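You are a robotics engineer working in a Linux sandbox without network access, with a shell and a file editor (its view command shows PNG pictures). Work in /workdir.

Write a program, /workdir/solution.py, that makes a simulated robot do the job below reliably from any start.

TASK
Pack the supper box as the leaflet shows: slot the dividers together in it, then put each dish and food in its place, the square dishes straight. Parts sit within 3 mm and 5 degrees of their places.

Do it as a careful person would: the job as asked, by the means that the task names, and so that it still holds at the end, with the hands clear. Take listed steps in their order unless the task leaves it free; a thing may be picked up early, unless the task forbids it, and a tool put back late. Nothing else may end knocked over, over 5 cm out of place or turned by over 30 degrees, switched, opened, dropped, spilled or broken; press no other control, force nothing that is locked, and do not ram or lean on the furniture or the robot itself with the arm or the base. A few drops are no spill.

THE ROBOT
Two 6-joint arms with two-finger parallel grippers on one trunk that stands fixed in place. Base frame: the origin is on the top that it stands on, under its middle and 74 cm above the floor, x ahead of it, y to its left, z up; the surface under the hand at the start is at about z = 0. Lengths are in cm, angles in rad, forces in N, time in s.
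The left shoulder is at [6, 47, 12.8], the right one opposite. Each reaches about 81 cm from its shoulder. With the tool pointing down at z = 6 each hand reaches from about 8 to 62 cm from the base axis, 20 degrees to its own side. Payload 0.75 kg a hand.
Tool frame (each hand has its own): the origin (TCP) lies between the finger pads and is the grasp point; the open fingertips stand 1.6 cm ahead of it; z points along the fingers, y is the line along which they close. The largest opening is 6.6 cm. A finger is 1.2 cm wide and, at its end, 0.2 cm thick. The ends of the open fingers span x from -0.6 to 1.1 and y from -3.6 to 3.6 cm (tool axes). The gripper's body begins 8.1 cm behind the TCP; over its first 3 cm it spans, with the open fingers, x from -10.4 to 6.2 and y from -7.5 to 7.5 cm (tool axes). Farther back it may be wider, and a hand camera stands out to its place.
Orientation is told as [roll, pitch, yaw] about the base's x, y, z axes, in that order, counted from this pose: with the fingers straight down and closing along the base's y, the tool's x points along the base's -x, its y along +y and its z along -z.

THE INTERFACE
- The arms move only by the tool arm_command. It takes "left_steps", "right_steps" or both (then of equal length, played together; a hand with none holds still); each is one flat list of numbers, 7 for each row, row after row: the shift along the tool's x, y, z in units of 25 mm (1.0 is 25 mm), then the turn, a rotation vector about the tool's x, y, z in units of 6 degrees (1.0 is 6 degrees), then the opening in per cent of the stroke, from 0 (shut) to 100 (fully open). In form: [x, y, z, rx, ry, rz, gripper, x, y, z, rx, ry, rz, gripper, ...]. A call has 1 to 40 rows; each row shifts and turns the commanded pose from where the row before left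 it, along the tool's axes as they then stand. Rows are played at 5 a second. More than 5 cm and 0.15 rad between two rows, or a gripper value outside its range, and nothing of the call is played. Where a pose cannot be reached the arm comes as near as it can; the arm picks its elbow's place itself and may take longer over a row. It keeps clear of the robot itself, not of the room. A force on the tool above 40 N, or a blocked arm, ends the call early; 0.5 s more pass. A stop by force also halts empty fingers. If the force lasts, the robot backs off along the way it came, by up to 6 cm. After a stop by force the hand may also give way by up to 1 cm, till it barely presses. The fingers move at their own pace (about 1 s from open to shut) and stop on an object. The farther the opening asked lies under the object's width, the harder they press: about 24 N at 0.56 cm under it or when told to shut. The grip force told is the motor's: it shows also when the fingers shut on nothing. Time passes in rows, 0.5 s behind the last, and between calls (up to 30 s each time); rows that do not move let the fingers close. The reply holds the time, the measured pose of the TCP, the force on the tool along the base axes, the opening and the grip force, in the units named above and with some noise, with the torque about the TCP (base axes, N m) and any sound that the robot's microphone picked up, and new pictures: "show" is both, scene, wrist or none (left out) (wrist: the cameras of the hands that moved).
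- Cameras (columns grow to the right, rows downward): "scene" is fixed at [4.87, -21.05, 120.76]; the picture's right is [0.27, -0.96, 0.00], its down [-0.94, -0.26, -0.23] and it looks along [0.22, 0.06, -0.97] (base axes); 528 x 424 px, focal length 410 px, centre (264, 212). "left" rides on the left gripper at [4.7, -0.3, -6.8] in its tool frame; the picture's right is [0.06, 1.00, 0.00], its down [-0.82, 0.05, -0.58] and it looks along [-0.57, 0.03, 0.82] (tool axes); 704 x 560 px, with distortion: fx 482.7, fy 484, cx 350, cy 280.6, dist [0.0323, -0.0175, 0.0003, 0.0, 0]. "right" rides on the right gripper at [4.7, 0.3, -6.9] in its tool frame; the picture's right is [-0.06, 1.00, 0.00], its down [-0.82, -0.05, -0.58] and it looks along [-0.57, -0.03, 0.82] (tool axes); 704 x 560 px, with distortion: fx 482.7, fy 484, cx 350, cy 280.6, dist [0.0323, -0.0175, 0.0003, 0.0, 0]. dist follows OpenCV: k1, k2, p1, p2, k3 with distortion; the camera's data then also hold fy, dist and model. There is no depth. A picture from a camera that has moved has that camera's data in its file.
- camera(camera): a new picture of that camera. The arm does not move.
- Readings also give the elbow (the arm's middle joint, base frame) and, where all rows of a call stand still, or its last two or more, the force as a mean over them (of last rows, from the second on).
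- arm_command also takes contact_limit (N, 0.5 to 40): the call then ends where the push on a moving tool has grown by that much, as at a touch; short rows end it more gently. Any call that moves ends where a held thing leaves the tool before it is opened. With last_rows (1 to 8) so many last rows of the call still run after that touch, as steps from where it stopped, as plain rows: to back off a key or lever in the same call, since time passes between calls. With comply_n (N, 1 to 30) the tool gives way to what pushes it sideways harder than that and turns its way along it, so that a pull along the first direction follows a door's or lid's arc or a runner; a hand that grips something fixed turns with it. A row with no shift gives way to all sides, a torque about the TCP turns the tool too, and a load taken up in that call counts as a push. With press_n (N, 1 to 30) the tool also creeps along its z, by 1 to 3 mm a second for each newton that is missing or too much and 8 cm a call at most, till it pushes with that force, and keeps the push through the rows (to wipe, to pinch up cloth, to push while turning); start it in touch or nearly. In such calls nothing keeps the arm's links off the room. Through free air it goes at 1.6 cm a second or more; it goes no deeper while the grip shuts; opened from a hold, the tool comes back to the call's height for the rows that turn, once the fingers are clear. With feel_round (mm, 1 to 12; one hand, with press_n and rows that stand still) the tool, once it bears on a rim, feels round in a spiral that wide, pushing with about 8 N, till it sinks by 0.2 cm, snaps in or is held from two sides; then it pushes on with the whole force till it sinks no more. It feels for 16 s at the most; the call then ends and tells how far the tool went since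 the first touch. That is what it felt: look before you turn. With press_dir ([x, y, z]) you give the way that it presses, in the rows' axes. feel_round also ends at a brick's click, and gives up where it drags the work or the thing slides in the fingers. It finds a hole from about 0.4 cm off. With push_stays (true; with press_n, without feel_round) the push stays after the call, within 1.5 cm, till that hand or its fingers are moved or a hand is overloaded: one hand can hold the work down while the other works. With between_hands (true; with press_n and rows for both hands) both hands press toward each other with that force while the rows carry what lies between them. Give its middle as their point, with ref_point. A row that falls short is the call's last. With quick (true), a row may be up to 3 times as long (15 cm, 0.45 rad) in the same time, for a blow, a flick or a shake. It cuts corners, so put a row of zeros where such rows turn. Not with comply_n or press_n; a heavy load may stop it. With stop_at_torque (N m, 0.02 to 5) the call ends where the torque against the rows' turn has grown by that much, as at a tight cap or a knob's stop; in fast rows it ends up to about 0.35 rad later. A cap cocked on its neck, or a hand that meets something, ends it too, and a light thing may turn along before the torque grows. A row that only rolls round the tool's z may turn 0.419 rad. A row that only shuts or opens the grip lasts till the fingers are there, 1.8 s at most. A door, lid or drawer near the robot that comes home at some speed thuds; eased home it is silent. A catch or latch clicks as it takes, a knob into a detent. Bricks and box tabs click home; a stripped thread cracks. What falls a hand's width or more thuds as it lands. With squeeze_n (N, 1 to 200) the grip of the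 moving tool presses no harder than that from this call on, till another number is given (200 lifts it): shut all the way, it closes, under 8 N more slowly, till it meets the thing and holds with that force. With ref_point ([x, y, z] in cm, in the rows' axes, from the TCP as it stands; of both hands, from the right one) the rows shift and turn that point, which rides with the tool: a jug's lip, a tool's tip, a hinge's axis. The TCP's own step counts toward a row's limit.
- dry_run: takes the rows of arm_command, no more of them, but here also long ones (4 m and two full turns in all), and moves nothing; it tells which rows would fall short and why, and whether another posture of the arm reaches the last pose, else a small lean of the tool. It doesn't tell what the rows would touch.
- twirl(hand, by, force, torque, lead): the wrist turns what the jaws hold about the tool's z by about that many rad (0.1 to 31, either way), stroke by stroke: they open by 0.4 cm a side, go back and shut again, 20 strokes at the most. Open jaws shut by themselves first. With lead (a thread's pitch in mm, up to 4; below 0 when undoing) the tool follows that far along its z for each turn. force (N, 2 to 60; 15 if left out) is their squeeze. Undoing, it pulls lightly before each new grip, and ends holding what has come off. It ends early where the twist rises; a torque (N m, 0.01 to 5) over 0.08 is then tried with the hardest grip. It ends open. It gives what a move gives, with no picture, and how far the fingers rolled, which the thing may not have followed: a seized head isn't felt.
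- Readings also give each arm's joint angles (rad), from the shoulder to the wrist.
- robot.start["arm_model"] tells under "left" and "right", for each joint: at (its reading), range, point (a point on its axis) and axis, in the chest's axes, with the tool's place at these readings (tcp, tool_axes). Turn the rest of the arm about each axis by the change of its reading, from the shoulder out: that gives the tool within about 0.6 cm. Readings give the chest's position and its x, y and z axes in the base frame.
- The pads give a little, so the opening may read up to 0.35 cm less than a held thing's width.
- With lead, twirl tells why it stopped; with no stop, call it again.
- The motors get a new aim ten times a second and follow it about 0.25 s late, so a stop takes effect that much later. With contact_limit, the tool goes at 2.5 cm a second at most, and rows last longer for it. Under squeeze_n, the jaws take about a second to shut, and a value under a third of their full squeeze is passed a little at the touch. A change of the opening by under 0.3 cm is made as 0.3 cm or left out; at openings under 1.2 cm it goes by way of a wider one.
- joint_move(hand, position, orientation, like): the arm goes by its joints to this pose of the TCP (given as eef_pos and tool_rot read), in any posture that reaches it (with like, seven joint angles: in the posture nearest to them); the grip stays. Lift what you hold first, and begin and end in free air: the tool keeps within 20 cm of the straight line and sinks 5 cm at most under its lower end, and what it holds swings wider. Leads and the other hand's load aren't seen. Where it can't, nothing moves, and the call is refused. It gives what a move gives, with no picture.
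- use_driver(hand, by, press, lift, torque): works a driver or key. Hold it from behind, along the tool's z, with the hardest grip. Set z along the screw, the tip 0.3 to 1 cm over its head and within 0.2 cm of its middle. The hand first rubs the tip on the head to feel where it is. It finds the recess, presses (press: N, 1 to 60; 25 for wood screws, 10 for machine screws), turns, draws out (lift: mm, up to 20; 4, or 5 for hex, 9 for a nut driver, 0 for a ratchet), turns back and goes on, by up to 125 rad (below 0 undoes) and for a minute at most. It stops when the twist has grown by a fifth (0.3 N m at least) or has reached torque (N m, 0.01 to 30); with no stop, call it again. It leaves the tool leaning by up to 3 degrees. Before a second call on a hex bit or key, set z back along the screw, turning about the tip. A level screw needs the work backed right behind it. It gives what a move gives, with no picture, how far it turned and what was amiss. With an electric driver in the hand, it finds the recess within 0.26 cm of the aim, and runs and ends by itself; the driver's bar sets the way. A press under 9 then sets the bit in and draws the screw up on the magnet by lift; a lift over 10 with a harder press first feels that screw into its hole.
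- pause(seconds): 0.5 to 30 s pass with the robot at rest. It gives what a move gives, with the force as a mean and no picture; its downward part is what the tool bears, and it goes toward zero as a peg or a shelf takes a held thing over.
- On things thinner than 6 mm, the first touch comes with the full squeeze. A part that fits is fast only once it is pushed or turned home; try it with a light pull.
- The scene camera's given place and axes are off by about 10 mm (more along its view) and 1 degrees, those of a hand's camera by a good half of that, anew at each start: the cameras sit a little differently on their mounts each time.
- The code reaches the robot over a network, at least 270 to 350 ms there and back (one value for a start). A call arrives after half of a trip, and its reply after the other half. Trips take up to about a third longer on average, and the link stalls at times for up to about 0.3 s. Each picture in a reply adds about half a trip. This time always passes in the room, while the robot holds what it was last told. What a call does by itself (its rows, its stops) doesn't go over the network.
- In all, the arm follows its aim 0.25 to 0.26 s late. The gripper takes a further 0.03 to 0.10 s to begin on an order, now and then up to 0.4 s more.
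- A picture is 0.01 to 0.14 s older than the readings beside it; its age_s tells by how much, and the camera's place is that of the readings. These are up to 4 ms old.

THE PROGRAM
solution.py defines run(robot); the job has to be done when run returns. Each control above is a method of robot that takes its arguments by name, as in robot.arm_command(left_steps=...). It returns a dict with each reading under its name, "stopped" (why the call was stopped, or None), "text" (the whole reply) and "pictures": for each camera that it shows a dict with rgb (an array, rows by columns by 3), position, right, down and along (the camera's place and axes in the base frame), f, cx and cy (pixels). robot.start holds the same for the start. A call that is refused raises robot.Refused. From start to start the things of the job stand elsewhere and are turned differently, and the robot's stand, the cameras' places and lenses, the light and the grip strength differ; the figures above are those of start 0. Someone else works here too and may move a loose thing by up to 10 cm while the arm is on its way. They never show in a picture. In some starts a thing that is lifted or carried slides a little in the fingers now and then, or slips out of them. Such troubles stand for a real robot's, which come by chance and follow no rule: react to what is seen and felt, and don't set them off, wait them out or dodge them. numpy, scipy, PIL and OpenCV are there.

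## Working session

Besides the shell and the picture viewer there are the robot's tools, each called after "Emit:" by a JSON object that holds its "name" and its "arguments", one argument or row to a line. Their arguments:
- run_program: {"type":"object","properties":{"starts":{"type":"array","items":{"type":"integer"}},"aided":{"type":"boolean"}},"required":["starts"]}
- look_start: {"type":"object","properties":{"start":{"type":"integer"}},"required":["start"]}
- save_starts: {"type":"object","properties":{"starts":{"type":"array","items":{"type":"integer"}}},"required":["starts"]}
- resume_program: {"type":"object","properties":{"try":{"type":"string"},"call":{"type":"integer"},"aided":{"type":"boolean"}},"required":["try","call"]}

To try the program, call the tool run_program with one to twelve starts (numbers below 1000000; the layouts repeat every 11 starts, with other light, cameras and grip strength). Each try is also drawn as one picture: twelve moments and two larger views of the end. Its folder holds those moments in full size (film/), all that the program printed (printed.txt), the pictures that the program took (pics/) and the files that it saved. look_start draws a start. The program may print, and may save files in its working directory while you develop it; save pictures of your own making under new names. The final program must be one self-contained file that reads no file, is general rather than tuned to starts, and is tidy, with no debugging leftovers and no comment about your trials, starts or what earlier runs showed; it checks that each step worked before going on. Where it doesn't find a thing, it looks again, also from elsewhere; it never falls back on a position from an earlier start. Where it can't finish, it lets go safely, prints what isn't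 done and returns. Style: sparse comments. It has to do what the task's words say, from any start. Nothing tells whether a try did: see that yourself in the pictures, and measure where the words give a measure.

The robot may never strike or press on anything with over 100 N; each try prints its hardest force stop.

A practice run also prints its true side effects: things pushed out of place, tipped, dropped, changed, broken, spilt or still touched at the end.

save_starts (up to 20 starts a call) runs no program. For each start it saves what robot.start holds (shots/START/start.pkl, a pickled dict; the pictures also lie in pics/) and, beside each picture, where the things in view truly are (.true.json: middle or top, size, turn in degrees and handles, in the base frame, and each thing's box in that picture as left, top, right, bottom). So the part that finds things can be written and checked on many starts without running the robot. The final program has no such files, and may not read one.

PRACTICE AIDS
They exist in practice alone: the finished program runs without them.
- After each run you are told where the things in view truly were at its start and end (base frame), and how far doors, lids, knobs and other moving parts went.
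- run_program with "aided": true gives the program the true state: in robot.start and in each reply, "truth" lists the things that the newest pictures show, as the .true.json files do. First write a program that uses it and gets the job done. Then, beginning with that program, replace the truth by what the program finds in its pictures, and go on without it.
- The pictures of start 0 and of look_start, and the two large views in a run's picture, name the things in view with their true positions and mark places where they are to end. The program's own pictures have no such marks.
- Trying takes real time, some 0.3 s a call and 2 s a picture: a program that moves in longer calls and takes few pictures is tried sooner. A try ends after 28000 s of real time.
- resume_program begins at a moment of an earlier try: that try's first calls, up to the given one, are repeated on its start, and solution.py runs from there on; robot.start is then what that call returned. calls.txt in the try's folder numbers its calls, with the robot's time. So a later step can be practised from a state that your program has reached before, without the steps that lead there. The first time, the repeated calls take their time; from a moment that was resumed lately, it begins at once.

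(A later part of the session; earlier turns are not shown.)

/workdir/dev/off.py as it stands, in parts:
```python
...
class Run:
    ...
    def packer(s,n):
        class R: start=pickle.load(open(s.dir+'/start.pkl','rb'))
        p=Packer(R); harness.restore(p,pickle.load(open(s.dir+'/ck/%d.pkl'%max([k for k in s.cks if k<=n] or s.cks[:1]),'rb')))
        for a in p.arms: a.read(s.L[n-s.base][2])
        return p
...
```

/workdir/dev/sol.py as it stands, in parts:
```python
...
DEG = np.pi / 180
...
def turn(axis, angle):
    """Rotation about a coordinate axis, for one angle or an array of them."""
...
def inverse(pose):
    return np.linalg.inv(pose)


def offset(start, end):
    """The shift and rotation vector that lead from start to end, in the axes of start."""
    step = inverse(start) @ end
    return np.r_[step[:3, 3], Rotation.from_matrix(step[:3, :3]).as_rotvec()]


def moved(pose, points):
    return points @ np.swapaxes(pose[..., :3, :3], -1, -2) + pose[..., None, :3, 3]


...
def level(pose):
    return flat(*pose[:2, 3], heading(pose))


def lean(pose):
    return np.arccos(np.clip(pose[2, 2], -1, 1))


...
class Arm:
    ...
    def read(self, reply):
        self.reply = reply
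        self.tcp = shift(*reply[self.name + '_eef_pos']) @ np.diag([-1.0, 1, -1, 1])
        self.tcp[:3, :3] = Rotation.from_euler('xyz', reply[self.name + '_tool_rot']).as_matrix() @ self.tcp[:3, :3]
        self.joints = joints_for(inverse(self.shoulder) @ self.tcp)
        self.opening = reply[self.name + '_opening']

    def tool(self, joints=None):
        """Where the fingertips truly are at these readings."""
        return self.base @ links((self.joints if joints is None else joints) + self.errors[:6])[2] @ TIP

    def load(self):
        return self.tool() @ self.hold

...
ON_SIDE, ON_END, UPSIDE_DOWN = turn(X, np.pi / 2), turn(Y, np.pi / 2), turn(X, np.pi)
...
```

```bash
cd /workdir; for s in 55 56 57 58 59 60 61 62 63 64 65; do echo "$s $(tail -1 runs/039_start$s/log.txt | cut -c1-40) $(stat -c '%y' runs/039_start$s/start.pkl | cut -c12-19) $(stat -c '%y' runs/039_start$s/log.txt| cut -c12-19)"; done; nproc; grep -l feel_round -r w dev --include=*.py | head; for s in 55 56 57 58 59 60 61 62 63 64 65; do echo "== $s"; awk '/ deliver /{n=$5} / ends /{print n,$1,$5,$6,$7,$8,$9,$10,$11,$12,$13}' runs/039_start$s/log.txt | head -12; done
```

```text
55 765 t1857 r2000 ABORT  07:14:26 07:47:46
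56 537 t1336 r1473 ABORT  07:14:25 07:38:59
57 1073 t2774 r3058 press 10 [-0.1 0.8 -3.0 07:13:42 08:04:40
58 911 t2225 r2307 ABORT  07:13:11 07:51:38
59 1702 t4298 r4601 ABORT  07:14:26 08:31:07
60 1206 t3145 r2837 ABORT  07:13:09 08:00:26
61 2249 t5522 r5567 put [ 0.09 0.07 -0.05 0 07:13:46 08:46:33
62 1103 t2866 r2956 PRINT Giving up: the lo 07:13:11 08:02:28
63 1133 t3047 r2837 ABORT  07:13:41 08:00:58
64 1288 t3326 r3150 ABORT  07:13:48 08:06:18
65 1108 t2857 r2950 put [0. 0.07 0.14 0.05  07:13:11 08:02:21
2
== 55
long 132 [[ 13.43 -0.11 -0.3 ] [-13.34 0.05 0.77]] 
long 178 [[ 13.02 -0.04 -0.6 ] [-13.67 -0.42 1.84]] 
long 222 [[ 13.53 -0.02 -0.07] [-13.27 -0.14 -0.28]]  
long 281 [[ 13.56 0.16 -0.74] [-13.22 0.26 0.36]]  
long 349 [[ 13.1 -0.19 -1. ] [-13.4 0. 2.94]] 
long 446 [[ 13.04 -0.08 -0.54] [-13.57 -0.71 2.59]]  
long 491 [[ 12.89 -0.13 -0.35] [-13.26 -0.56 5.5 ]] 
long 589 [[ 13.32 0.71 0.05] [-13.47 -0.04 -0.36]]  
long 628 [[ 13.33 0.02 -0.38] [-13.46 0.15 0.02]]  
long 635 [[ 13.3 -0.05 -0.43] [-13.5 0.17 0.07]]  
long 642 [[ 13.26 -0.02 -0.42] [-13.53 0.18 -0.03]]  
long 679 [[ 13.31 0.49 -0. ] [-13.48 -0.06 -0.45]] 
== 56
long 138 [[ 13.52 -0.01 -0.34] [-13.27 0.66 0.15]]  
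long 177 [[ 13.55 -0.12 -0.35] [-13.24 0.45 0.11]]  
long 227 [[ 13.41 -0.13 -0.3 ] [-13.39 -0.25 0.27]] 
long 262 [[ 13.18 -0.07 -0.34] [-13.59 -0.45 0.74]]  
long 304 [[ 13.13 -0.09 -0.4 ] [-13.66 0.29 0.22]] 
long 342 [[ 13.44 -0.05 -0.16] [-13.34 0.58 0.36]]  
long 389 [[ 13.36 0.27 0.14] [-13.43 0.05 0.31]]  
== 57
long 191 [[ 13.51 0.01 -0.31] [-13.28 0.35 0.4 ]] 
long 230 [[-13.38 0.07 -0.2 ] [ 13.42 -0.13 -0.29]] 
short 313 [[ 9.1 -0.13 -0.47] [-8.7 -0.11 -0.2 ]] 
short 391 [[-8.83 0.17 -0.03] [ 8.97 0.13 -0.27]]  
short 439 [[-8.55 0.26 1.02] [ 9.2 0.2 -0.34]]  
short 519 [[-8.72 0.75 0.08] [ 9.05 -0.02 -0.45]]  
short 557 [[-8.77 0.5 0.16] [ 9.02 0.03 -0.3 ]] 
short 642 [[-8.66 0.69 0.05] [ 9.12 0.07 -0.25]]  
short 722 [[-8.75 0.56 0.23] [ 9.03 0.1 -0.26]]  
short 801 [[-8.8 0.41 0.26] [ 8.98 -0.15 -0.24]]  
short 933 [[-8.76 0.02 0.07] [ 9.03 0.44 -0.03]]  
short 975 [[-9.92 -0.08 0.31] [ 7.86 0.16 -0.45]]  
== 58
long 137 [[ 13.23 -0.11 -0.68] [-13.51 -0.41 0.99]]  
long 183 [[ 13.42 -0.03 -0.75] [-13.37 -0.18 0.07]]  
long 236 [[ 12.62 0.03 -0.27] [-14.15 0.67 0.92]]  
long 288 [[ 12.92 -0.09 -0.48] [-13.86 0.4 0.38]]  
long 349 [[ 12.66 0.03 -0.14] [-14.02 0.34 2.38]]  
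long 376 [[ 13.23 0.3 1.21] [-13.56 0.02 0.67]]  
long 538 [[-13.47 0.21 -0. ] [ 13.32 0.08 -0.57]] 
long 579 [[-13.54 -0.16 0.03] [ 13.26 0.1 -0.39]]  
long 618 [[-13.37 0.13 -0.3 ] [ 13.43 0.03 -0.31]] 
short 720 [[-8.61 -0.19 0.18] [ 9.17 -0.02 -0.65]]  
short 755 [[-8.74 -0.07 -0.44] [ 9.04 0.34 0.15]]  
short 809 [[-8.78 0.01 -0.03] [ 9.02 0.01 -0.3 ]] 
== 59
long 134 [[ 13.07 -0.01 -0.45] [-13.7 -0.16 0.75]]  
long 171 [[ 13.52 0.02 -0.24] [-13.27 -0.7 0.12]]  
long 208 [[ 13.44 -0.03 -0.38] [-13.35 -0.21 0. ]] 
long 246 [[ 13.35 0.02 -0.66] [-13.27 -0.13 2.41]]  
long 329 [[ 13.37 0.04 -0.27] [-13.42 -0.05 0.52]]  
long 386 [[ 13.05 0.13 -0.29] [-13.75 -0.11 0.34]]  
long 423 [[ 13.16 0.03 -0.25] [-13.62 -0.5 0.42]]  
long 466 [[ 13.42 0.06 -0.27] [-13.37 -0.44 0.08]]  
long 522 [[ 13.32 0.92 0.11] [-13.46 -0.05 -0.3 ]] 
long 587 [[ 13.3 -0.12 -0.33] [-13.49 -0.33 0.32]]  
long 639 [[ 13.41 0.75 0.39] [-13.37 -0.04 -0.36]]  
long 685 [[ 13.1 -0.48 -1.6 ] [-13.58 -0.07 0.9 ]]
== 60
long 131 [[ 13.46 -0.02 -0.37] [-13.34 0.31 -0.03]]  
long 173 [[ 13.32 0.02 -0.28] [-13.48 -0.07 -0.31]]  
short 248 [[-8.83 0.11 -0.57] [ 8.96 -0.14 -0.06]]  
short 283 [[-8.79 0.07 -0.4 ] [ 9.01 -0.06 -0.15]] 
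short 370 [[-8.8 0.01 -0.03] [ 8.99 0.1 -0.49]]  
short 444 [[-9.04 -0.01 -0.37] [ 8.76 0.14 -0.2 ]] 
== 61
long 136 [[ 13.63 -0.22 -0.24] [-13.15 0.78 -0.11]]  
long 194 [[ 13.28 -0.51 1.43] [-13.45 -0.09 -0.43]]  
long 233 [[ 13.58 -0.18 -0.54] [-13.2 0.82 0.01]]  
long 284 [[ 13.41 -0.09 -0.54] [-13.33 0.84 1.06]]  
long 326 [[ 13.25 -1.03 0.44] [-13.52 -0.03 -0.38]]  
long 388 [[ 13.28 -0.57 0.08] [-13.51 -0.15 -0.3 ]] 
long 439 [[ 13.37 0.05 -0.46] [-13.41 -0.04 0.54]]  
long 507 [[-14.42 -0.49 0.37] [ 12.07 0.3 -3.65]]  
long 546 [[-13.56 -0.01 -0.38] [ 13.22 0.92 0.01]]  
long 581 [[-13.59 0.09 -0.45] [ 13.19 0.92 0.07]]  
long 641 [[-13.38 -0.27 0.06] [ 13.41 -0.07 -0.36]]  
long 685 [[-13.65 -0.08 -0.54] [ 13.13 0.62 0.04]]  
== 62
long 131 [[ 13.45 -0.18 -0.68] [-13.33 0.37 -0.01]]  
long 170 [[ 12.87 0.13 -1.25] [-13.66 -0.92 2.42]]  
long 221 [[ 13.32 -0.07 -0.89] [-13.33 -1.03 1.74]]  
long 272 [[ 13.49 0.05 -0.27] [-13.3 0.11 0.16]]  
long 338 [[ 13.13 -0.01 -0.6 ] [-13.65 -0.08 0.53]] 
long 386 [[ 13.45 -1.79 -0.64] [-13.29 -0.06 -0.28]]  
long 425 [[ 13.49 0.05 -0.4 ] [-13.29 0.83 0.01]] 
long 465 [[ 13.26 -0.17 -0.71] [-13.36 -1.05 2.29]]  
long 503 [[ 13.22 0.11 -0.96] [-13.35 0.13 2.57]]  
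long 564 [[ 13.17 -0.02 -0.55] [-13.46 -1.61 2.02]]  
long 632 [[ 12.87 -0.05 -1.3 ] [-13.59 -0.74 2.9 ]]
long 678 [[ 12.91 0.03 -0.35] [-13.72 -0.77 2.54]]  
== 63
long 130 [[ 13.34 0.14 -0.3 ] [-13.46 0.11 -0.37]] 
short 207 [[-8.74 -0.04 -0.08] [ 9.06 -0.06 -0.36]]  
short 249 [[-8.82 -0.14 -0.19] [ 8.98 -0.07 -0.4 ]] 
short 333 [[ 9.13 0.12 -0.33] [-8.67 0.17 -0.07]]  
short 371 [[ 8.97 0.01 -0.47] [-8.83 0.22 -0.06]]  
short 413 [[ 8.94 0.04 -0.27] [-8.86 0. -0.37]]  
== 64
long 131 [[-13.4 0.07 -0.59] [ 13.4 0.05 -0.46]]  
short 204 [[-8.78 0.24 0.21] [ 9.01 0.03 -0.24]]  
short 240 [[-8.77 0.56 0.05] [ 9. -0.09 -0.54]]  
short 278 [[-8.89 -0.04 -0.12] [ 8.9 -0.41 0.48]]  
short 345 [[-8.75 0.39 0.02] [ 9.04 -0.05 -0.43]]  
short 383 [[-8.78 0.28 0.09] [ 9.01 -0.08 -0.43]]  
short 419 [[-8.94 -0.15 -0.32] [ 8.86 -0.04 -0.18]]  
short 497 [[-8.8 0.42 0.09] [ 8.99 0.04 -0.53]]  
short 535 [[-8.86 0.53 0.05] [ 8.93 0.04 -0.39]]  
short 573 [[-8.77 0.65 0.02] [ 9.01 0.02 -0.42]]  
short 609 [[-8.95 0.02 -0.31] [ 8.85 -0.13 -0.16]]  
== 65
long 135 [[ 13.4 -0.12 -0.64] [-13.35 -0.93 0.76]]  
long 188 [[ 12.46 0.01 -0.66] [-14.32 -0.71 0.11]]  
long 225 [[ 13.35 -0.13 -0.34] [-13.44 -0.53 0.38]]  
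long 263 [[ 13.49 0.46 0.21] [-13.29 -0.08 -0.72]]  
long 299 [[ 13.1 -0.2 -0.62] [-13.68 -0.1 0.32]]  
long 340 [[ 13.44 1.04 -1.35] [-13.32 0.7 0.03]]  
long 372 [[ 13.38 -0.09 -0.43] [-13.42 -0.21 0.07]]  
long 408 [[ 13.35 0.06 -0.32] [-13.44 0.06 0.43]]  
long 448 [[ 13.41 -0.08 -0.39] [-13.34 -0.44 1.16]]  
long 506 [[ 13.53 -0.12 -0.44] [-13.26 -0.28 0.48]]  
long 602 [[ 12.92 -0.24 -0.85] [-13.54 0.69 3.3 ]] 
long 648 [[ 12.96 0.8 0.98] [-13.82 1.07 1.92]]  
```

```bash
cd /workdir; cat dev/off.py dev/rec.py; cat dev/ed.py; sed -n 1,30p dev/mont.py
```

```text
"""offline: rebuild a Packer at a checkpoint of a run"""
import sys,os,pickle,glob,time
os.environ['OMP_NUM_THREADS']='1'
sys.path.insert(0,'/workdir/dev')
import harness,sol,show
from sol import *
from rec import load,unpack
from mont import mont
class Run:
    def __init__(s,name):
        s.dir=glob.glob('/workdir/runs/%s*'%name)[0]; s.L=load(s.dir+'/rec.pkl')
        n=int(open(s.dir+'/log.txt').readline().split()[0]); s.base=n if 'calibrated' not in open(s.dir+'/log.txt').read() else 0
        s.cks=sorted(int(os.path.basename(f)[:-4]) for f in glob.glob(s.dir+'/ck/*.pkl'))
    def reply(s,n): return unpack(s.L[n-s.base][2])
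    def packer(s,n):
        class R: start=pickle.load(open(s.dir+'/start.pkl','rb'))
        p=Packer(R); harness.restore(p,pickle.load(open(s.dir+'/ck/%d.pkl'%max([k for k in s.cks if k<=n] or s.cks[:1]),'rb')))
        for a in p.arms: a.read(s.L[n-s.base][2])
        return p
    def view(s,p,n):
        r=s.reply(n); name=list(r['pictures'])[0]; arm=p.arms[name=='right']
        for a in p.arms: a.read(r)
        v=View(arm,r['pictures'][name]['rgb']); v.mate=p.other(arm).joints; v.hide(p.other(arm)); v.n=n; v.truth=r.get('truth'); return v
    def shots(s,n,count): return [k for k in range(s.base+1,n+1) if s.L[k-s.base][2]['pictures']][-count:]
def stock_views(R):
    n=int([l for l in open(R.dir+'/log.txt') if ' calibrated ' in l][-1].split()[0]); p=R.packer(R.cks[0])
    V=[R.view(p,k) for k in R.shots(n,99)]
    T={}
    for r in R.L[:n+1]:
        for t in r[2].get('truth') or []: T[t['name']]=t
    return p,V,T
class _A: size=(704,560)
class V(View):
    camera=None
    def __init__(s,d): s.rgb,h,s.camera,s.lens,g=d; s.hidden=h.copy(); s.arm=_A(); s.arm.gain=g
KIND={k.name:k for k in harness.NAMES}
np.set_printoptions(precision=2,suppress=True,linewidth=200)
"""dev wrapper: records calls and replies"""
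import pickle, numpy as np, cv2, time, os
def pack(r):
    r=dict(r); r['pictures']={k:{**p,'rgb':cv2.imencode('.png',p['rgb'])[1]} for k,p in (r.get('pictures') or {}).items()}; return r
def unpack(r):
    r=dict(r); r['pictures']={k:{**p,'rgb':cv2.imdecode(p['rgb'],1)} for k,p in r['pictures'].items()}; return r
class Rec:
    def __init__(s,robot,name='rec.pkl'):
        s.robot=robot; s.start=robot.start; s.Refused=robot.Refused; s.f=open(name,'wb'); s.n=0; s.truth={}; s.note(robot.start)
        pickle.dump(('start',{},pack(robot.start)),s.f)
    def note(s,r):
        s.last=r
        for t in r.get('truth') or []: s.truth[t['name']]=t
    def __getattr__(s,name):
        if name.startswith('__'): raise AttributeError(name)
        def call(**k):
            r=getattr(s.robot,name)(**k); s.n+=1; s.note(r); pickle.dump((name,k,pack(r)),s.f); s.f.flush(); return r
        return call
def load(path):
    out=[]
    with open(path,'rb') as f:
        while True:
            try: out.append(pickle.load(f))
            except (EOFError,pickle.UnpicklingError): return out
class End(BaseException): pass
class Replay:
    class Refused(Exception): pass
    def __init__(s,path,strict=True):
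        s.L=load(path); s.start=unpack(s.L[0][2]); s.n=0; s.strict=strict; s.truth={}; s.note(s.start)
    note=Rec.note
    def __getattr__(s,name):
        if name.startswith('__'): raise AttributeError(name)
        def call(**k):
            s.n+=1
            if s.n>=len(s.L): raise End('end of record')
            nm,kk,r=s.L[s.n]
            if nm!=name or set(kk)!=set(k): raise End(f'diverged at {s.n}: {name} {list(k)} vs {nm} {list(kk)}')
            if s.strict:
                for a in k:
                    if a.endswith('_steps') and (len(k[a])!=len(kk[a]) or np.abs(np.array(k[a])-kk[a]).max()>.15): raise End(f'rows differ at {s.n}')
            r=unpack(r); s.note(r); return r
        return call
def sub(f,a,b):
    import glob
    f=glob.glob('/workdir/src/%s*'%f)[0]; s=open(f).read(); assert s.count(a)==1,(f,a,s.count(a)); open(f,'w').write(s.replace(a,b))

def cut(f,a,b,new):
    import glob
    s=open(glob.glob('/workdir/src/%s*'%f)[0]).read(); i=s.index(a); j=s.index(b,i) if b else len(s); sub(f,s[i:j],new)
import sys,cv2,numpy as np,os
def mont(files,out,cols=3,scale=1.0,rot=False):
    ims=[]
    for f in files:
        im=cv2.imread(f) if isinstance(f,str) else f
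        if rot: im=im[::-1,::-1].copy()
        if scale!=1: im=cv2.resize(im,None,fx=scale,fy=scale,interpolation=cv2.INTER_AREA if scale<1 else cv2.INTER_CUBIC)
        if isinstance(f,str): cv2.putText(im,os.path.basename(f)[:-4],(4,16),0,.5,(0,255,0),1)
        ims.append(im)
    H=max(i.shape[0] for i in ims);W=max(i.shape[1] for i in ims)
    rows=(len(ims)+cols-1)//cols
    o=np.zeros((rows*H,cols*W,3),np.uint8)
    for k,im in enumerate(ims): o[k//cols*H:k//cols*H+im.shape[0],k%cols*W:k%cols*W+im.shape[1]]=im
    cv2.imwrite(out,o)
if __name__=='__main__':
    mont(sys.argv[4:],sys.argv[1],int(sys.argv[2]),float(sys.argv[3].rstrip('r')),sys.argv[3].endswith('r'))
```

```bash
cd /workdir; awk '$1>=105 && $1<=150' runs/039_start61/log.txt | cut -c1-175; awk '$1>=122 && $1<=140' runs/039_start65/log.txt | cut -c1-175
```

```text
105 t325 r452 settle left 1 [0.01 0.19 0.09]
106 t327 r453 settle left 2 [0.07 0.02 0.07]
110 t333 r457 gripped 0.52 0.60 [ 0.15 -0.22 0.21 0.01 -0. 0. ]
111 t336 r459 step long divider
111 t336 r459 deliver long divider left 0.14 6.22
114 t345 r467 swing left [ 0.05 -0.26 -0.34 -0.46 0.09 0.34] [0.05 0.8 0.18 0.1 0.1 0.05]
119 t356 r477 anchor 0.94 202 [-0. -0.11 0.04] [-0.04 -0.11 -0.12]
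119 t356 r477 anchor 0.86 106 [-0.07 -0.11 0.09] [0.15 0.07 0.03]
119 t356 r477 watch long divider 0.90 True <34.03 -6.64 11.14 y-81.8 t6.6> [-0.16 -0.14 -0.07] [-0.16 0.14 0.14] TRUE d[0.16 0.02 0.06] y-0.3 t7
120 t359 r480 settle left 0 [0.2 0.24 0.38]
121 t361 r482 settle left 1 [0.09 0.09 0.08]
121 t361 r482 hover 0 [[ 0.09 0.09 -0.08] [ 0.09 -0.06 -0.04]] False
126 t370 r492 anchor 0.98 183 [0.01 0.03 0.04] [-0.02 -0.01 -0.01]
126 t370 r492 anchor 0.92 227 [-0.03 0.06 0.03] [ 0.05 -0.1 0. ]
126 t370 r492 watch long divider 0.77 True <35.42 -6.46 7.98 y-81.8 t6.5> [-0. 0.11 0.04] [-0.01 -0.24 -0.02] TRUE d[ 0.16 -0.05 0.12] y-0.3 t7
127 t373 r494 settle left 0 [0.1 0.23 0.14]
128 t375 r496 settle left 1 [0.04 0.06 0.17]
128 t375 r496 hover 0 [[ 0.04 0.01 0.17] [ 0.04 -0.06 0.13]] True
135 t399 r523 anchor 0.97 159 [-0.28 0.03 0.02] [ 0.01 -0. 0.11]
135 t399 r523 anchor 0.94 222 [-0.26 -0.01 0.01] [-0.04 -0.1 0.05]
135 t399 r523 watch long divider 0.83 True <34.78 -5.73 5.83 y-83.8 t0.4> [-0.27 0.08 0.2 ] [ 0.03 0.12 -1.39] TRUE d[ 0.11 0.01 -0.13] y-0.3 t1
136 t401 r525 ends [[ 13.63 -0.22 -0.24] [-13.15 0.78 -0.11]]
136 t401 r526 over 0.38 right 0.00 <27.43 -18.39 4.40 y-172.0 t180.0>
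139 t411 r535 swing right [-0.06 0. -0.27 -0.03 0.15 -0.22] [0.07 0.47 0.34 0.1 0.1 0.05]
140 t412 r537 anchor 0.96 81 [ 0.15 0.09 -0.04] [-0.1 -0.02 0.09]
141 t416 r541 settle right 0 [0.05 0.06 0.1 ]
143 t419 r544 press 10 [0. 0.01 0.01] -0.50 -1.30 14.60
144 t420 r545 press 14 [ 0.01 0.01 -0. ] -3.10 -2.50 16.90
145 t422 r547 press 18 [ 0. 0.02 -0.01] -0.90 -0.50 23.30
146 t424 r549 press 22 [ 0. 0.01 -0.01] -2.40 -1.50 27.90
149 t432 r558 step long divider
149 t432 r558 deliver long divider left 0.23 4.93
124 t354 r494 anchor 0.95 220 [-0.04 -0.06 0.02] [ 0.1 0. -0.03]
124 t354 r494 anchor 0.87 147 [-0.05 0.03 0.06] [ 0.34 -0.01 -0.03]
124 t354 r494 watch long divider 0.99 True <31.86 -14.79 8.02 y-32.4 t6.8> [-0.07 -0. -0.06] [ 0.04 -0.21 -0.01] TRUE d[ 0.02 0. -0.02] y0.1 t7
125 t357 r496 settle left 0 [0.03 0.16 0.14]
126 t359 r498 settle left 1 [0.01 0.1 0.26]
127 t361 r499 settle left 2 [0.02 0.08 0.05]
127 t361 r499 hover 0 [[0.02 0.02 0.01] [0.02 0.08 0.05]] True
134 t384 r523 anchor 0.93 209 [-0.35 -0.02 0.06] [ 0.04 -0.02 -0.01]
134 t384 r523 anchor 0.95 192 [-0.42 -0.05 0.04] [-0.02 0.08 0.04]
134 t384 r524 watch long divider 0.77 True <31.62 -14.05 6.10 y-30.8 t3.2> [-0.34 0.02 -0.16] [-0.19 -3.28 0.49] TRUE d[ 0.08 -0. 0.2 ] y-0.6 t3
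135 t386 r525 ends [[ 13.4 -0.12 -0.64] [-13.35 -0.93 0.76]]
135 t386 r526 over 0.38 right 0.00 <36.15 -28.41 4.40 y-122.4 t180.0>
138 t397 r536 swing right [-0.21 -0.49 0.08 0.41 0.04 -0.36] [0. 0.74 0.45 0.1 0.1 0.05]
139 t398 r538 anchor 1.00 67 [ 0.06 -0.04 0.07] [-0.1 -0.12 -0.09]
140 t402 r542 settle right 0 [0.13 0.06 0.06]
```

```bash
cd /workdir; cat > w/a1.py <<'F'
exec(open('/workdir/dev/off.py').read())
for s in (55,56,58,60,61,62,65):
    R=Run('039_start%d'%s); lines=open(R.dir+'/log.txt').read().splitlines()
    k=[i for i,l in enumerate(lines) if ' ends ' in l][0]
    h=int([l for l in lines[:k] if ' hover ' in l][-1].split()[0])
    p=R.packer(h); arm=[a for a in p.arms if a.held][0]; t=arm.held
    print('==',s,arm.name,'tilt %.0f'%(lean(arm.tool()@UPSIDE_DOWN)/DEG),'q',arm.joints/DEG, lines[k].split('ends')[1])
    F=level(arm.load()); F=F@turn(Z,np.pi*(F[:2,0]@(p.box@t.place)[:2,0]<0)); q0=arm.joints; T0=arm.tool()
    for n in range(h,h+4):
        r=R.L[n][2]; arm.read(r); e=moved(inverse(F)@arm.load(),t.ends)
        print(n,'hand',F[:3,:3].T@(arm.tool()-T0)[:3,3],'yaw %.2f'%(offset(F,level(arm.load())@turn(Z,np.pi*(F[:2,0]@arm.load()[:2,0]<0)))[5]/DEG),'dq',(arm.joints-q0)/DEG,'F',r[arm.name+'_ft_force'],'op',arm.opening)
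F
python3 w/a1.py
```

```text
== 55 left tilt 46 q [-62.22  45.37  57.8   -7.33  28.98  10.94]  [[ 13.43 -0.11 -0.3 ] [-13.34 0.05 0.77]]
124 hand [0. 0. 0.] yaw 0.00 dq [0. 0. 0. 0. 0. 0.] F [4.0, -7.1, -1.0] op 0.54
125 hand [ 0.24 -0.05 -1.1 ] yaw 0.49 dq [-0.02 -0.3   3.2  -0.39 -3.77  0.11] F [3.5, -8.3, -0.7] op 0.58
126 hand [ 0.51  0.01 -1.8 ] yaw 0.05 dq [ 0.08 -0.43  4.85 -1.78 -5.2   1.79] F [2.5, -5.1, -0.2] op 0.58
127 hand [ 0.51  0.02 -1.78] yaw 0.01 dq [ 0.07 -0.5   4.99 -1.77 -5.4   1.85] F [-2.0, 3.5, -0.9] op 0.58
== 56 left tilt 22 q [ -46.55   37.61   63.15  -15.69   65.12 -130.39]  [[ 13.52 -0.01 -0.34] [-13.27 0.66 0.15]]
130 hand [0. 0. 0.] yaw 0.00 dq [0. 0. 0. 0. 0. 0.] F [4.1, -5.2, -0.5] op 0.52
131 hand [ 0.17  0.28 -1.41] yaw -0.59 dq [ 0.05 -0.32  3.48 -0.92 -3.43  1.88] F [1.5, -4.2, -1.4] op 0.55
132 hand [ 0.35  0.36 -2.11] yaw -0.73 dq [ 0.15 -0.58  5.45 -1.39 -5.4   2.85] F [3.6, -6.1, 1.1] op 0.55
133 hand [ 0.36  0.35 -2.12] yaw -1.02 dq [ 0.12 -0.62  5.5  -1.27 -5.47  3.08] F [0.9, -1.1, -2.2] op 0.55
== 58 left tilt 47 q [-82.84  48.93  51.45  44.36  64.06 100.14]  [[ 13.23 -0.11 -0.68] [-13.51 -0.41 0.99]]
129 hand [0. 0. 0.] yaw -0.00 dq [0. 0. 0. 0. 0. 0.] F [-0.2, -2.8, -0.2] op 0.51
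130 hand [ 0.07 -0.13 -1.34] yaw 0.86 dq [-0.17  0.59  1.76  1.46 -1.28 -3.22] F [1.9, -1.1, 1.5] op 0.56
131 hand [ 0.07 -0.05 -1.76] yaw 0.94 dq [-0.22  0.75  2.46  2.1  -2.14 -4.49] F [0.6, 0.1, 5.2] op 0.56
132 hand [ 0.12 -0.05 -1.54] yaw 1.15 dq [-0.29  0.65  2.21  2.   -1.76 -4.43] F [0.3, -0.2, -0.9] op 0.56
== 60 left tilt 47 q [-63.86  37.71  70.65 -30.75  28.96  36.86]  [[ 13.46 -0.02 -0.37] [-13.34 0.31 -0.03]]
123 hand [0. 0. 0.] yaw 0.00 dq [0. 0. 0. 0. 0. 0.] F [0.4, -1.2, 1.4] op 0.5
124 hand [ 0.38  0.24 -1.6 ] yaw -0.06 dq [-0.02  0.39  2.49 -3.08 -2.25  3.23] F [-0.4, -2.7, 1.8] op 0.58
125 hand [ 0.55  0.26 -2.25] yaw 0.11 dq [ 0.01  0.43  4.02 -5.4  -3.98  5.61] F [-1.5, 0.0, 5.3] op 0.56
126 hand [ 0.56  0.28 -2.24] yaw -0.16 dq [ 0.05  0.41  4.06 -5.78 -3.91  6.23] F [0.5, -3.0, -3.4] op 0.56
== 61 left tilt 36 q [-55.43  31.98  76.2  -27.41  38.84  41.05]  [[ 13.63 -0.22 -0.24] [-13.15 0.78 -0.11]]
128 hand [0. 0. 0.] yaw 0.00 dq [0. 0. 0. 0. 0. 0.] F [0.8, -0.5, 1.2] op 0.52
129 hand [ 0.36  0.25 -1.68] yaw -0.03 dq [-0.09  0.18  3.23 -1.84 -3.49  2.38] F [-0.2, -0.9, 0.8] op 0.55
130 hand [ 0.49  0.33 -2.51] yaw -0.26 dq [ 0.05  0.37  4.94 -4.09 -5.54  4.99] F [0.7, -3.5, 5.6] op 0.55
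131 hand [ 0.48  0.33 -2.51] yaw -0.26 dq [-0.02  0.21  5.37 -4.25 -6.19  5.29] F [2.0, -3.3, 3.7] op 0.58
== 62 left tilt 37 q [-61.66  37.59  67.75 -32.26  49.56  59.08]  [[ 13.45 -0.18 -0.68] [-13.33 0.37 -0.01]]
123 hand [0. 0. 0.] yaw 0.00 dq [0. 0. 0. 0. 0. 0.] F [0.5, -0.5, 1.0] op 0.53
124 hand [ 0.28  0.3  -1.88] yaw 0.12 dq [ 0.12  0.31  3.36 -2.27 -3.04  2.88] F [-0.4, -1.0, 1.0] op 0.56
125 hand [ 0.31  0.28 -2.38] yaw -0.29 dq [ 0.24  0.31  4.69 -3.68 -4.63  5.13] F [-2.2, 1.1, 5.5] op 0.56
126 hand [ 0.29  0.28 -2.41] yaw -0.38 dq [ 0.38  0.22  5.21 -4.74 -5.12  6.24] F [0.8, -0.3, 5.0] op 0.56
== 65 left tilt 46 q [-76.52  46.39  56.03  42.41  49.98 111.18]  [[ 13.4 -0.12 -0.64] [-13.35 -0.93 0.76]]
127 hand [0. 0. 0.] yaw -0.00 dq [0. 0. 0. 0. 0. 0.] F [0.6, -6.1, -2.0] op 0.49
128 hand [ 0.35 -0.04 -1.09] yaw 0.30 dq [-0.24 -0.28  2.88  1.99 -2.13 -3.38] F [1.6, -5.5, -1.1] op 0.53
129 hand [ 0.3  -0.38 -1.73] yaw 0.92 dq [-0.04 -0.44  4.7   3.62 -3.61 -6.01] F [3.7, -3.4, -0.4] op 0.53
130 hand [ 0.31 -0.39 -1.75] yaw 0.94 dq [-0.04 -0.4   4.62  3.54 -3.5  -5.91] F [1.2, -3.2, -0.5] op 0.53
```

```bash
cd /workdir; sed -n '/def insert/,/def seat/p' w/src_029/80_packer.py; sed -n '/def settle/,/def set_jaws/p' w/src_029/20_arm.py; for s in 44 45 46 47 48 49 50 51 52 53 54; do echo "== $s $(awk '/ deliver /{n=$5} / (ends|coax) /{printf "%s ",substr(n,1,1)} / put /{printf "P"}' runs/029_start$s/log.txt)"; done
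```

```text
    def insert(self, arm, place):
        """Starts a divider in its slots, once the other arm has seen it right above them."""
        thing, outward = arm.held, np.sign((place - arm.shoulder)[:2, 3] @ place[:2, 0])
        hover, *entry = [place @ shift(outward * along, across, SLOT_DEPTH + height) @ turn(Y, outward * dip / thing.ends[1, 0])
                         for along, across, height, dip in ENTRY]
        self.travel(arm, arm.solve(self.above(arm, hover @ inverse(arm.hold))))
        arm.slide(shift(z=1.2) @ hover @ inverse(arm.hold))
        for k in range(6):
            agreed = self.spot_check(arm)
            arm.settle(hover, arm.hold, thing.ends, [0.07, 0.06, 0.1])
            note('hover', moved(inverse(hover) @ arm.load(), thing.ends) - thing.ends, agreed)
            if k and agreed:
                break
        arm.slide(*entry @ inverse(arm.hold), learn=0, pace=0.25)
        note('shaken', outward, offset(entry[-1], arm.load())[:3], arm.reply[arm.name + '_ft_force'])
        arm.press((entry[-1] @ inverse(arm.hold))[2, 3] - 0.4, 14)
        self.spot_check(arm)
        note('ends', moved(inverse(place) @ arm.load(), thing.ends) - thing.ends)
        if not self.slotted(thing, arm.load()).any():
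            raise Trouble(f'the {thing.kind.name} did not enter its slots')
        self.rise(arm)

    def come_over(self, thing, spot, yaws, depth, opening):
        """Brings open fingers over a spot on a divider; returns the arm and the tool pose at depth beyond it."""
        tools = spot @ np.array([pointing(yaw * DEG, tilt * DEG) @ shift(z=depth) for yaw in yaws for tilt in range(-45, 46, 5)])
        costs = np.array([self.effort(arm, shift(z=0.5) @ tools, opening, thing)[0] + 10 * (1 + tools[:, 2, 2])
                          for arm in self.arms])
        which, best = cheapest(costs)
        arm, thing.sure = self.arms[which], False
        note('over', costs.min(), arm.name, lean(tools[best] @ UPSIDE_DOWN) / DEG)
        if np.isinf(costs.min()):
            raise Trouble(f'the edge of the {thing.kind.name} is out of reach')
        thing.tries += 1
        self.park(self.other(arm))
        arm.jaws = opening
        self.travel(arm, arm.solve(shift(z=2.5) @ self.above(arm, tools[best])))
        return arm, self.as_read(self.snap(arm), tools[best])

    def coax(self, thing):
        """Grips the end of a divider that has missed its slot and drags it in; the push on it holds the box."""
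        end = thing.ends[self.slotted(thing, thing.pose).argmin()]
        axes = level(thing.pose)[:3, :3] * np.sign(end[0])
        note('coax', moved(inverse(self.box @ thing.place) @ thing.pose, end[None])[0])
        arm, tool = self.come_over(thing, thing.pose @ shift(end[0] - 2.5 * np.sign(end[0]), 0, 0.8), (0, 180), 0.5, 2.5)
        arm.settle(shift(z=2.2) @ tool, np.eye(4), np.zeros((1, 3)), 0.15)
        arm.slide(tool, learn=0)
        try:
            arm.set_jaws(0)
            arm.rub([axes @ (-0.3 * k, 0.12 * k * (-1) ** k, 0) for k in range(1, 9)], 12)
        finally:
            arm.set_jaws(2.5)
        self.rise(arm)

    def seat(self, thing):
    def settle(self, pose, hold, points, slack, tries=6):
        """Comes down until the points of a thing at hold in the hand are within slack of their places at pose."""
        tool = pose @ inverse(hold)
        for k in range(tries):
            self.slide(shift(z=0.4) @ tool, tool, learn=0.5 if k else 0.7)
            miss = moved(inverse(pose) @ self.tool() @ hold, points) - points
            note('settle', self.name, k, np.abs(miss).max(0))
            if (np.abs(miss) < np.multiply(slack, 1 + k / 6)).all():
                break

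    def press(self, lowest, most):
        """Pushes straight down, with up to most newtons, till the fingertips are at lowest or sink no more."""
        start, force = self.tool(), 6
        while force <= most and self.tool()[2, 3] > lowest and self.reply[self.name + '_ft_force'][2] < 29:
            height = self.tool()[2, 3]
            joints = self.solve(shift(z=height - 0.25 - start[2, 3]) @ start)
            self.play(np.linspace(self.aimed(), joints + self.sag + force * bearing(joints), 4)[1:])
            force += 4 * (height - self.tool()[2, 3] < 0.15)
            note('press', force, (self.tool() - start)[:3, 3], self.reply[self.name + '_ft_force'])
        self.relax()

    def rub(self, steps, force):
        """Goes through level shifts while pushing down, till the fingertips sink or meet too much force."""
        start = self.tool()
        for step in steps:
            self.slide(shift(*step) @ start, pace=0.3, learn=0, force=force)
            note('rub', (self.tool() - start)[:3, 3], self.reply[self.name + '_ft_force'])
            if self.tool()[2, 3] < start[2, 3] - 0.6 or length(self.reply[self.name + '_ft_force']) > 30:
                break
        self.relax()

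    def relax(self):
        self.play(np.linspace(self.aimed(), self.joints + self.sag, 4)[1:])

    def set_jaws(self, opening, squeeze=200):
== 44 l l l l l l l l l l l l l l 
== 45 l l l l l l l l l l l l l 
== 46 l s s s s s s s s s s s s s 
== 47 l l l l l l l l l l l l 
== 48 l l l l l l l l l l l l 
== 49 l l s s s s s s s s s s PPPPP
== 50 l l l l l l l l l l l l l l 
== 51 l l l l l l l l l l l l l 
== 52 l l s s PPPPPPPPPPPP
== 53 l l l l l l l l l l l 
== 54 l l l l l l l l l l l 
```

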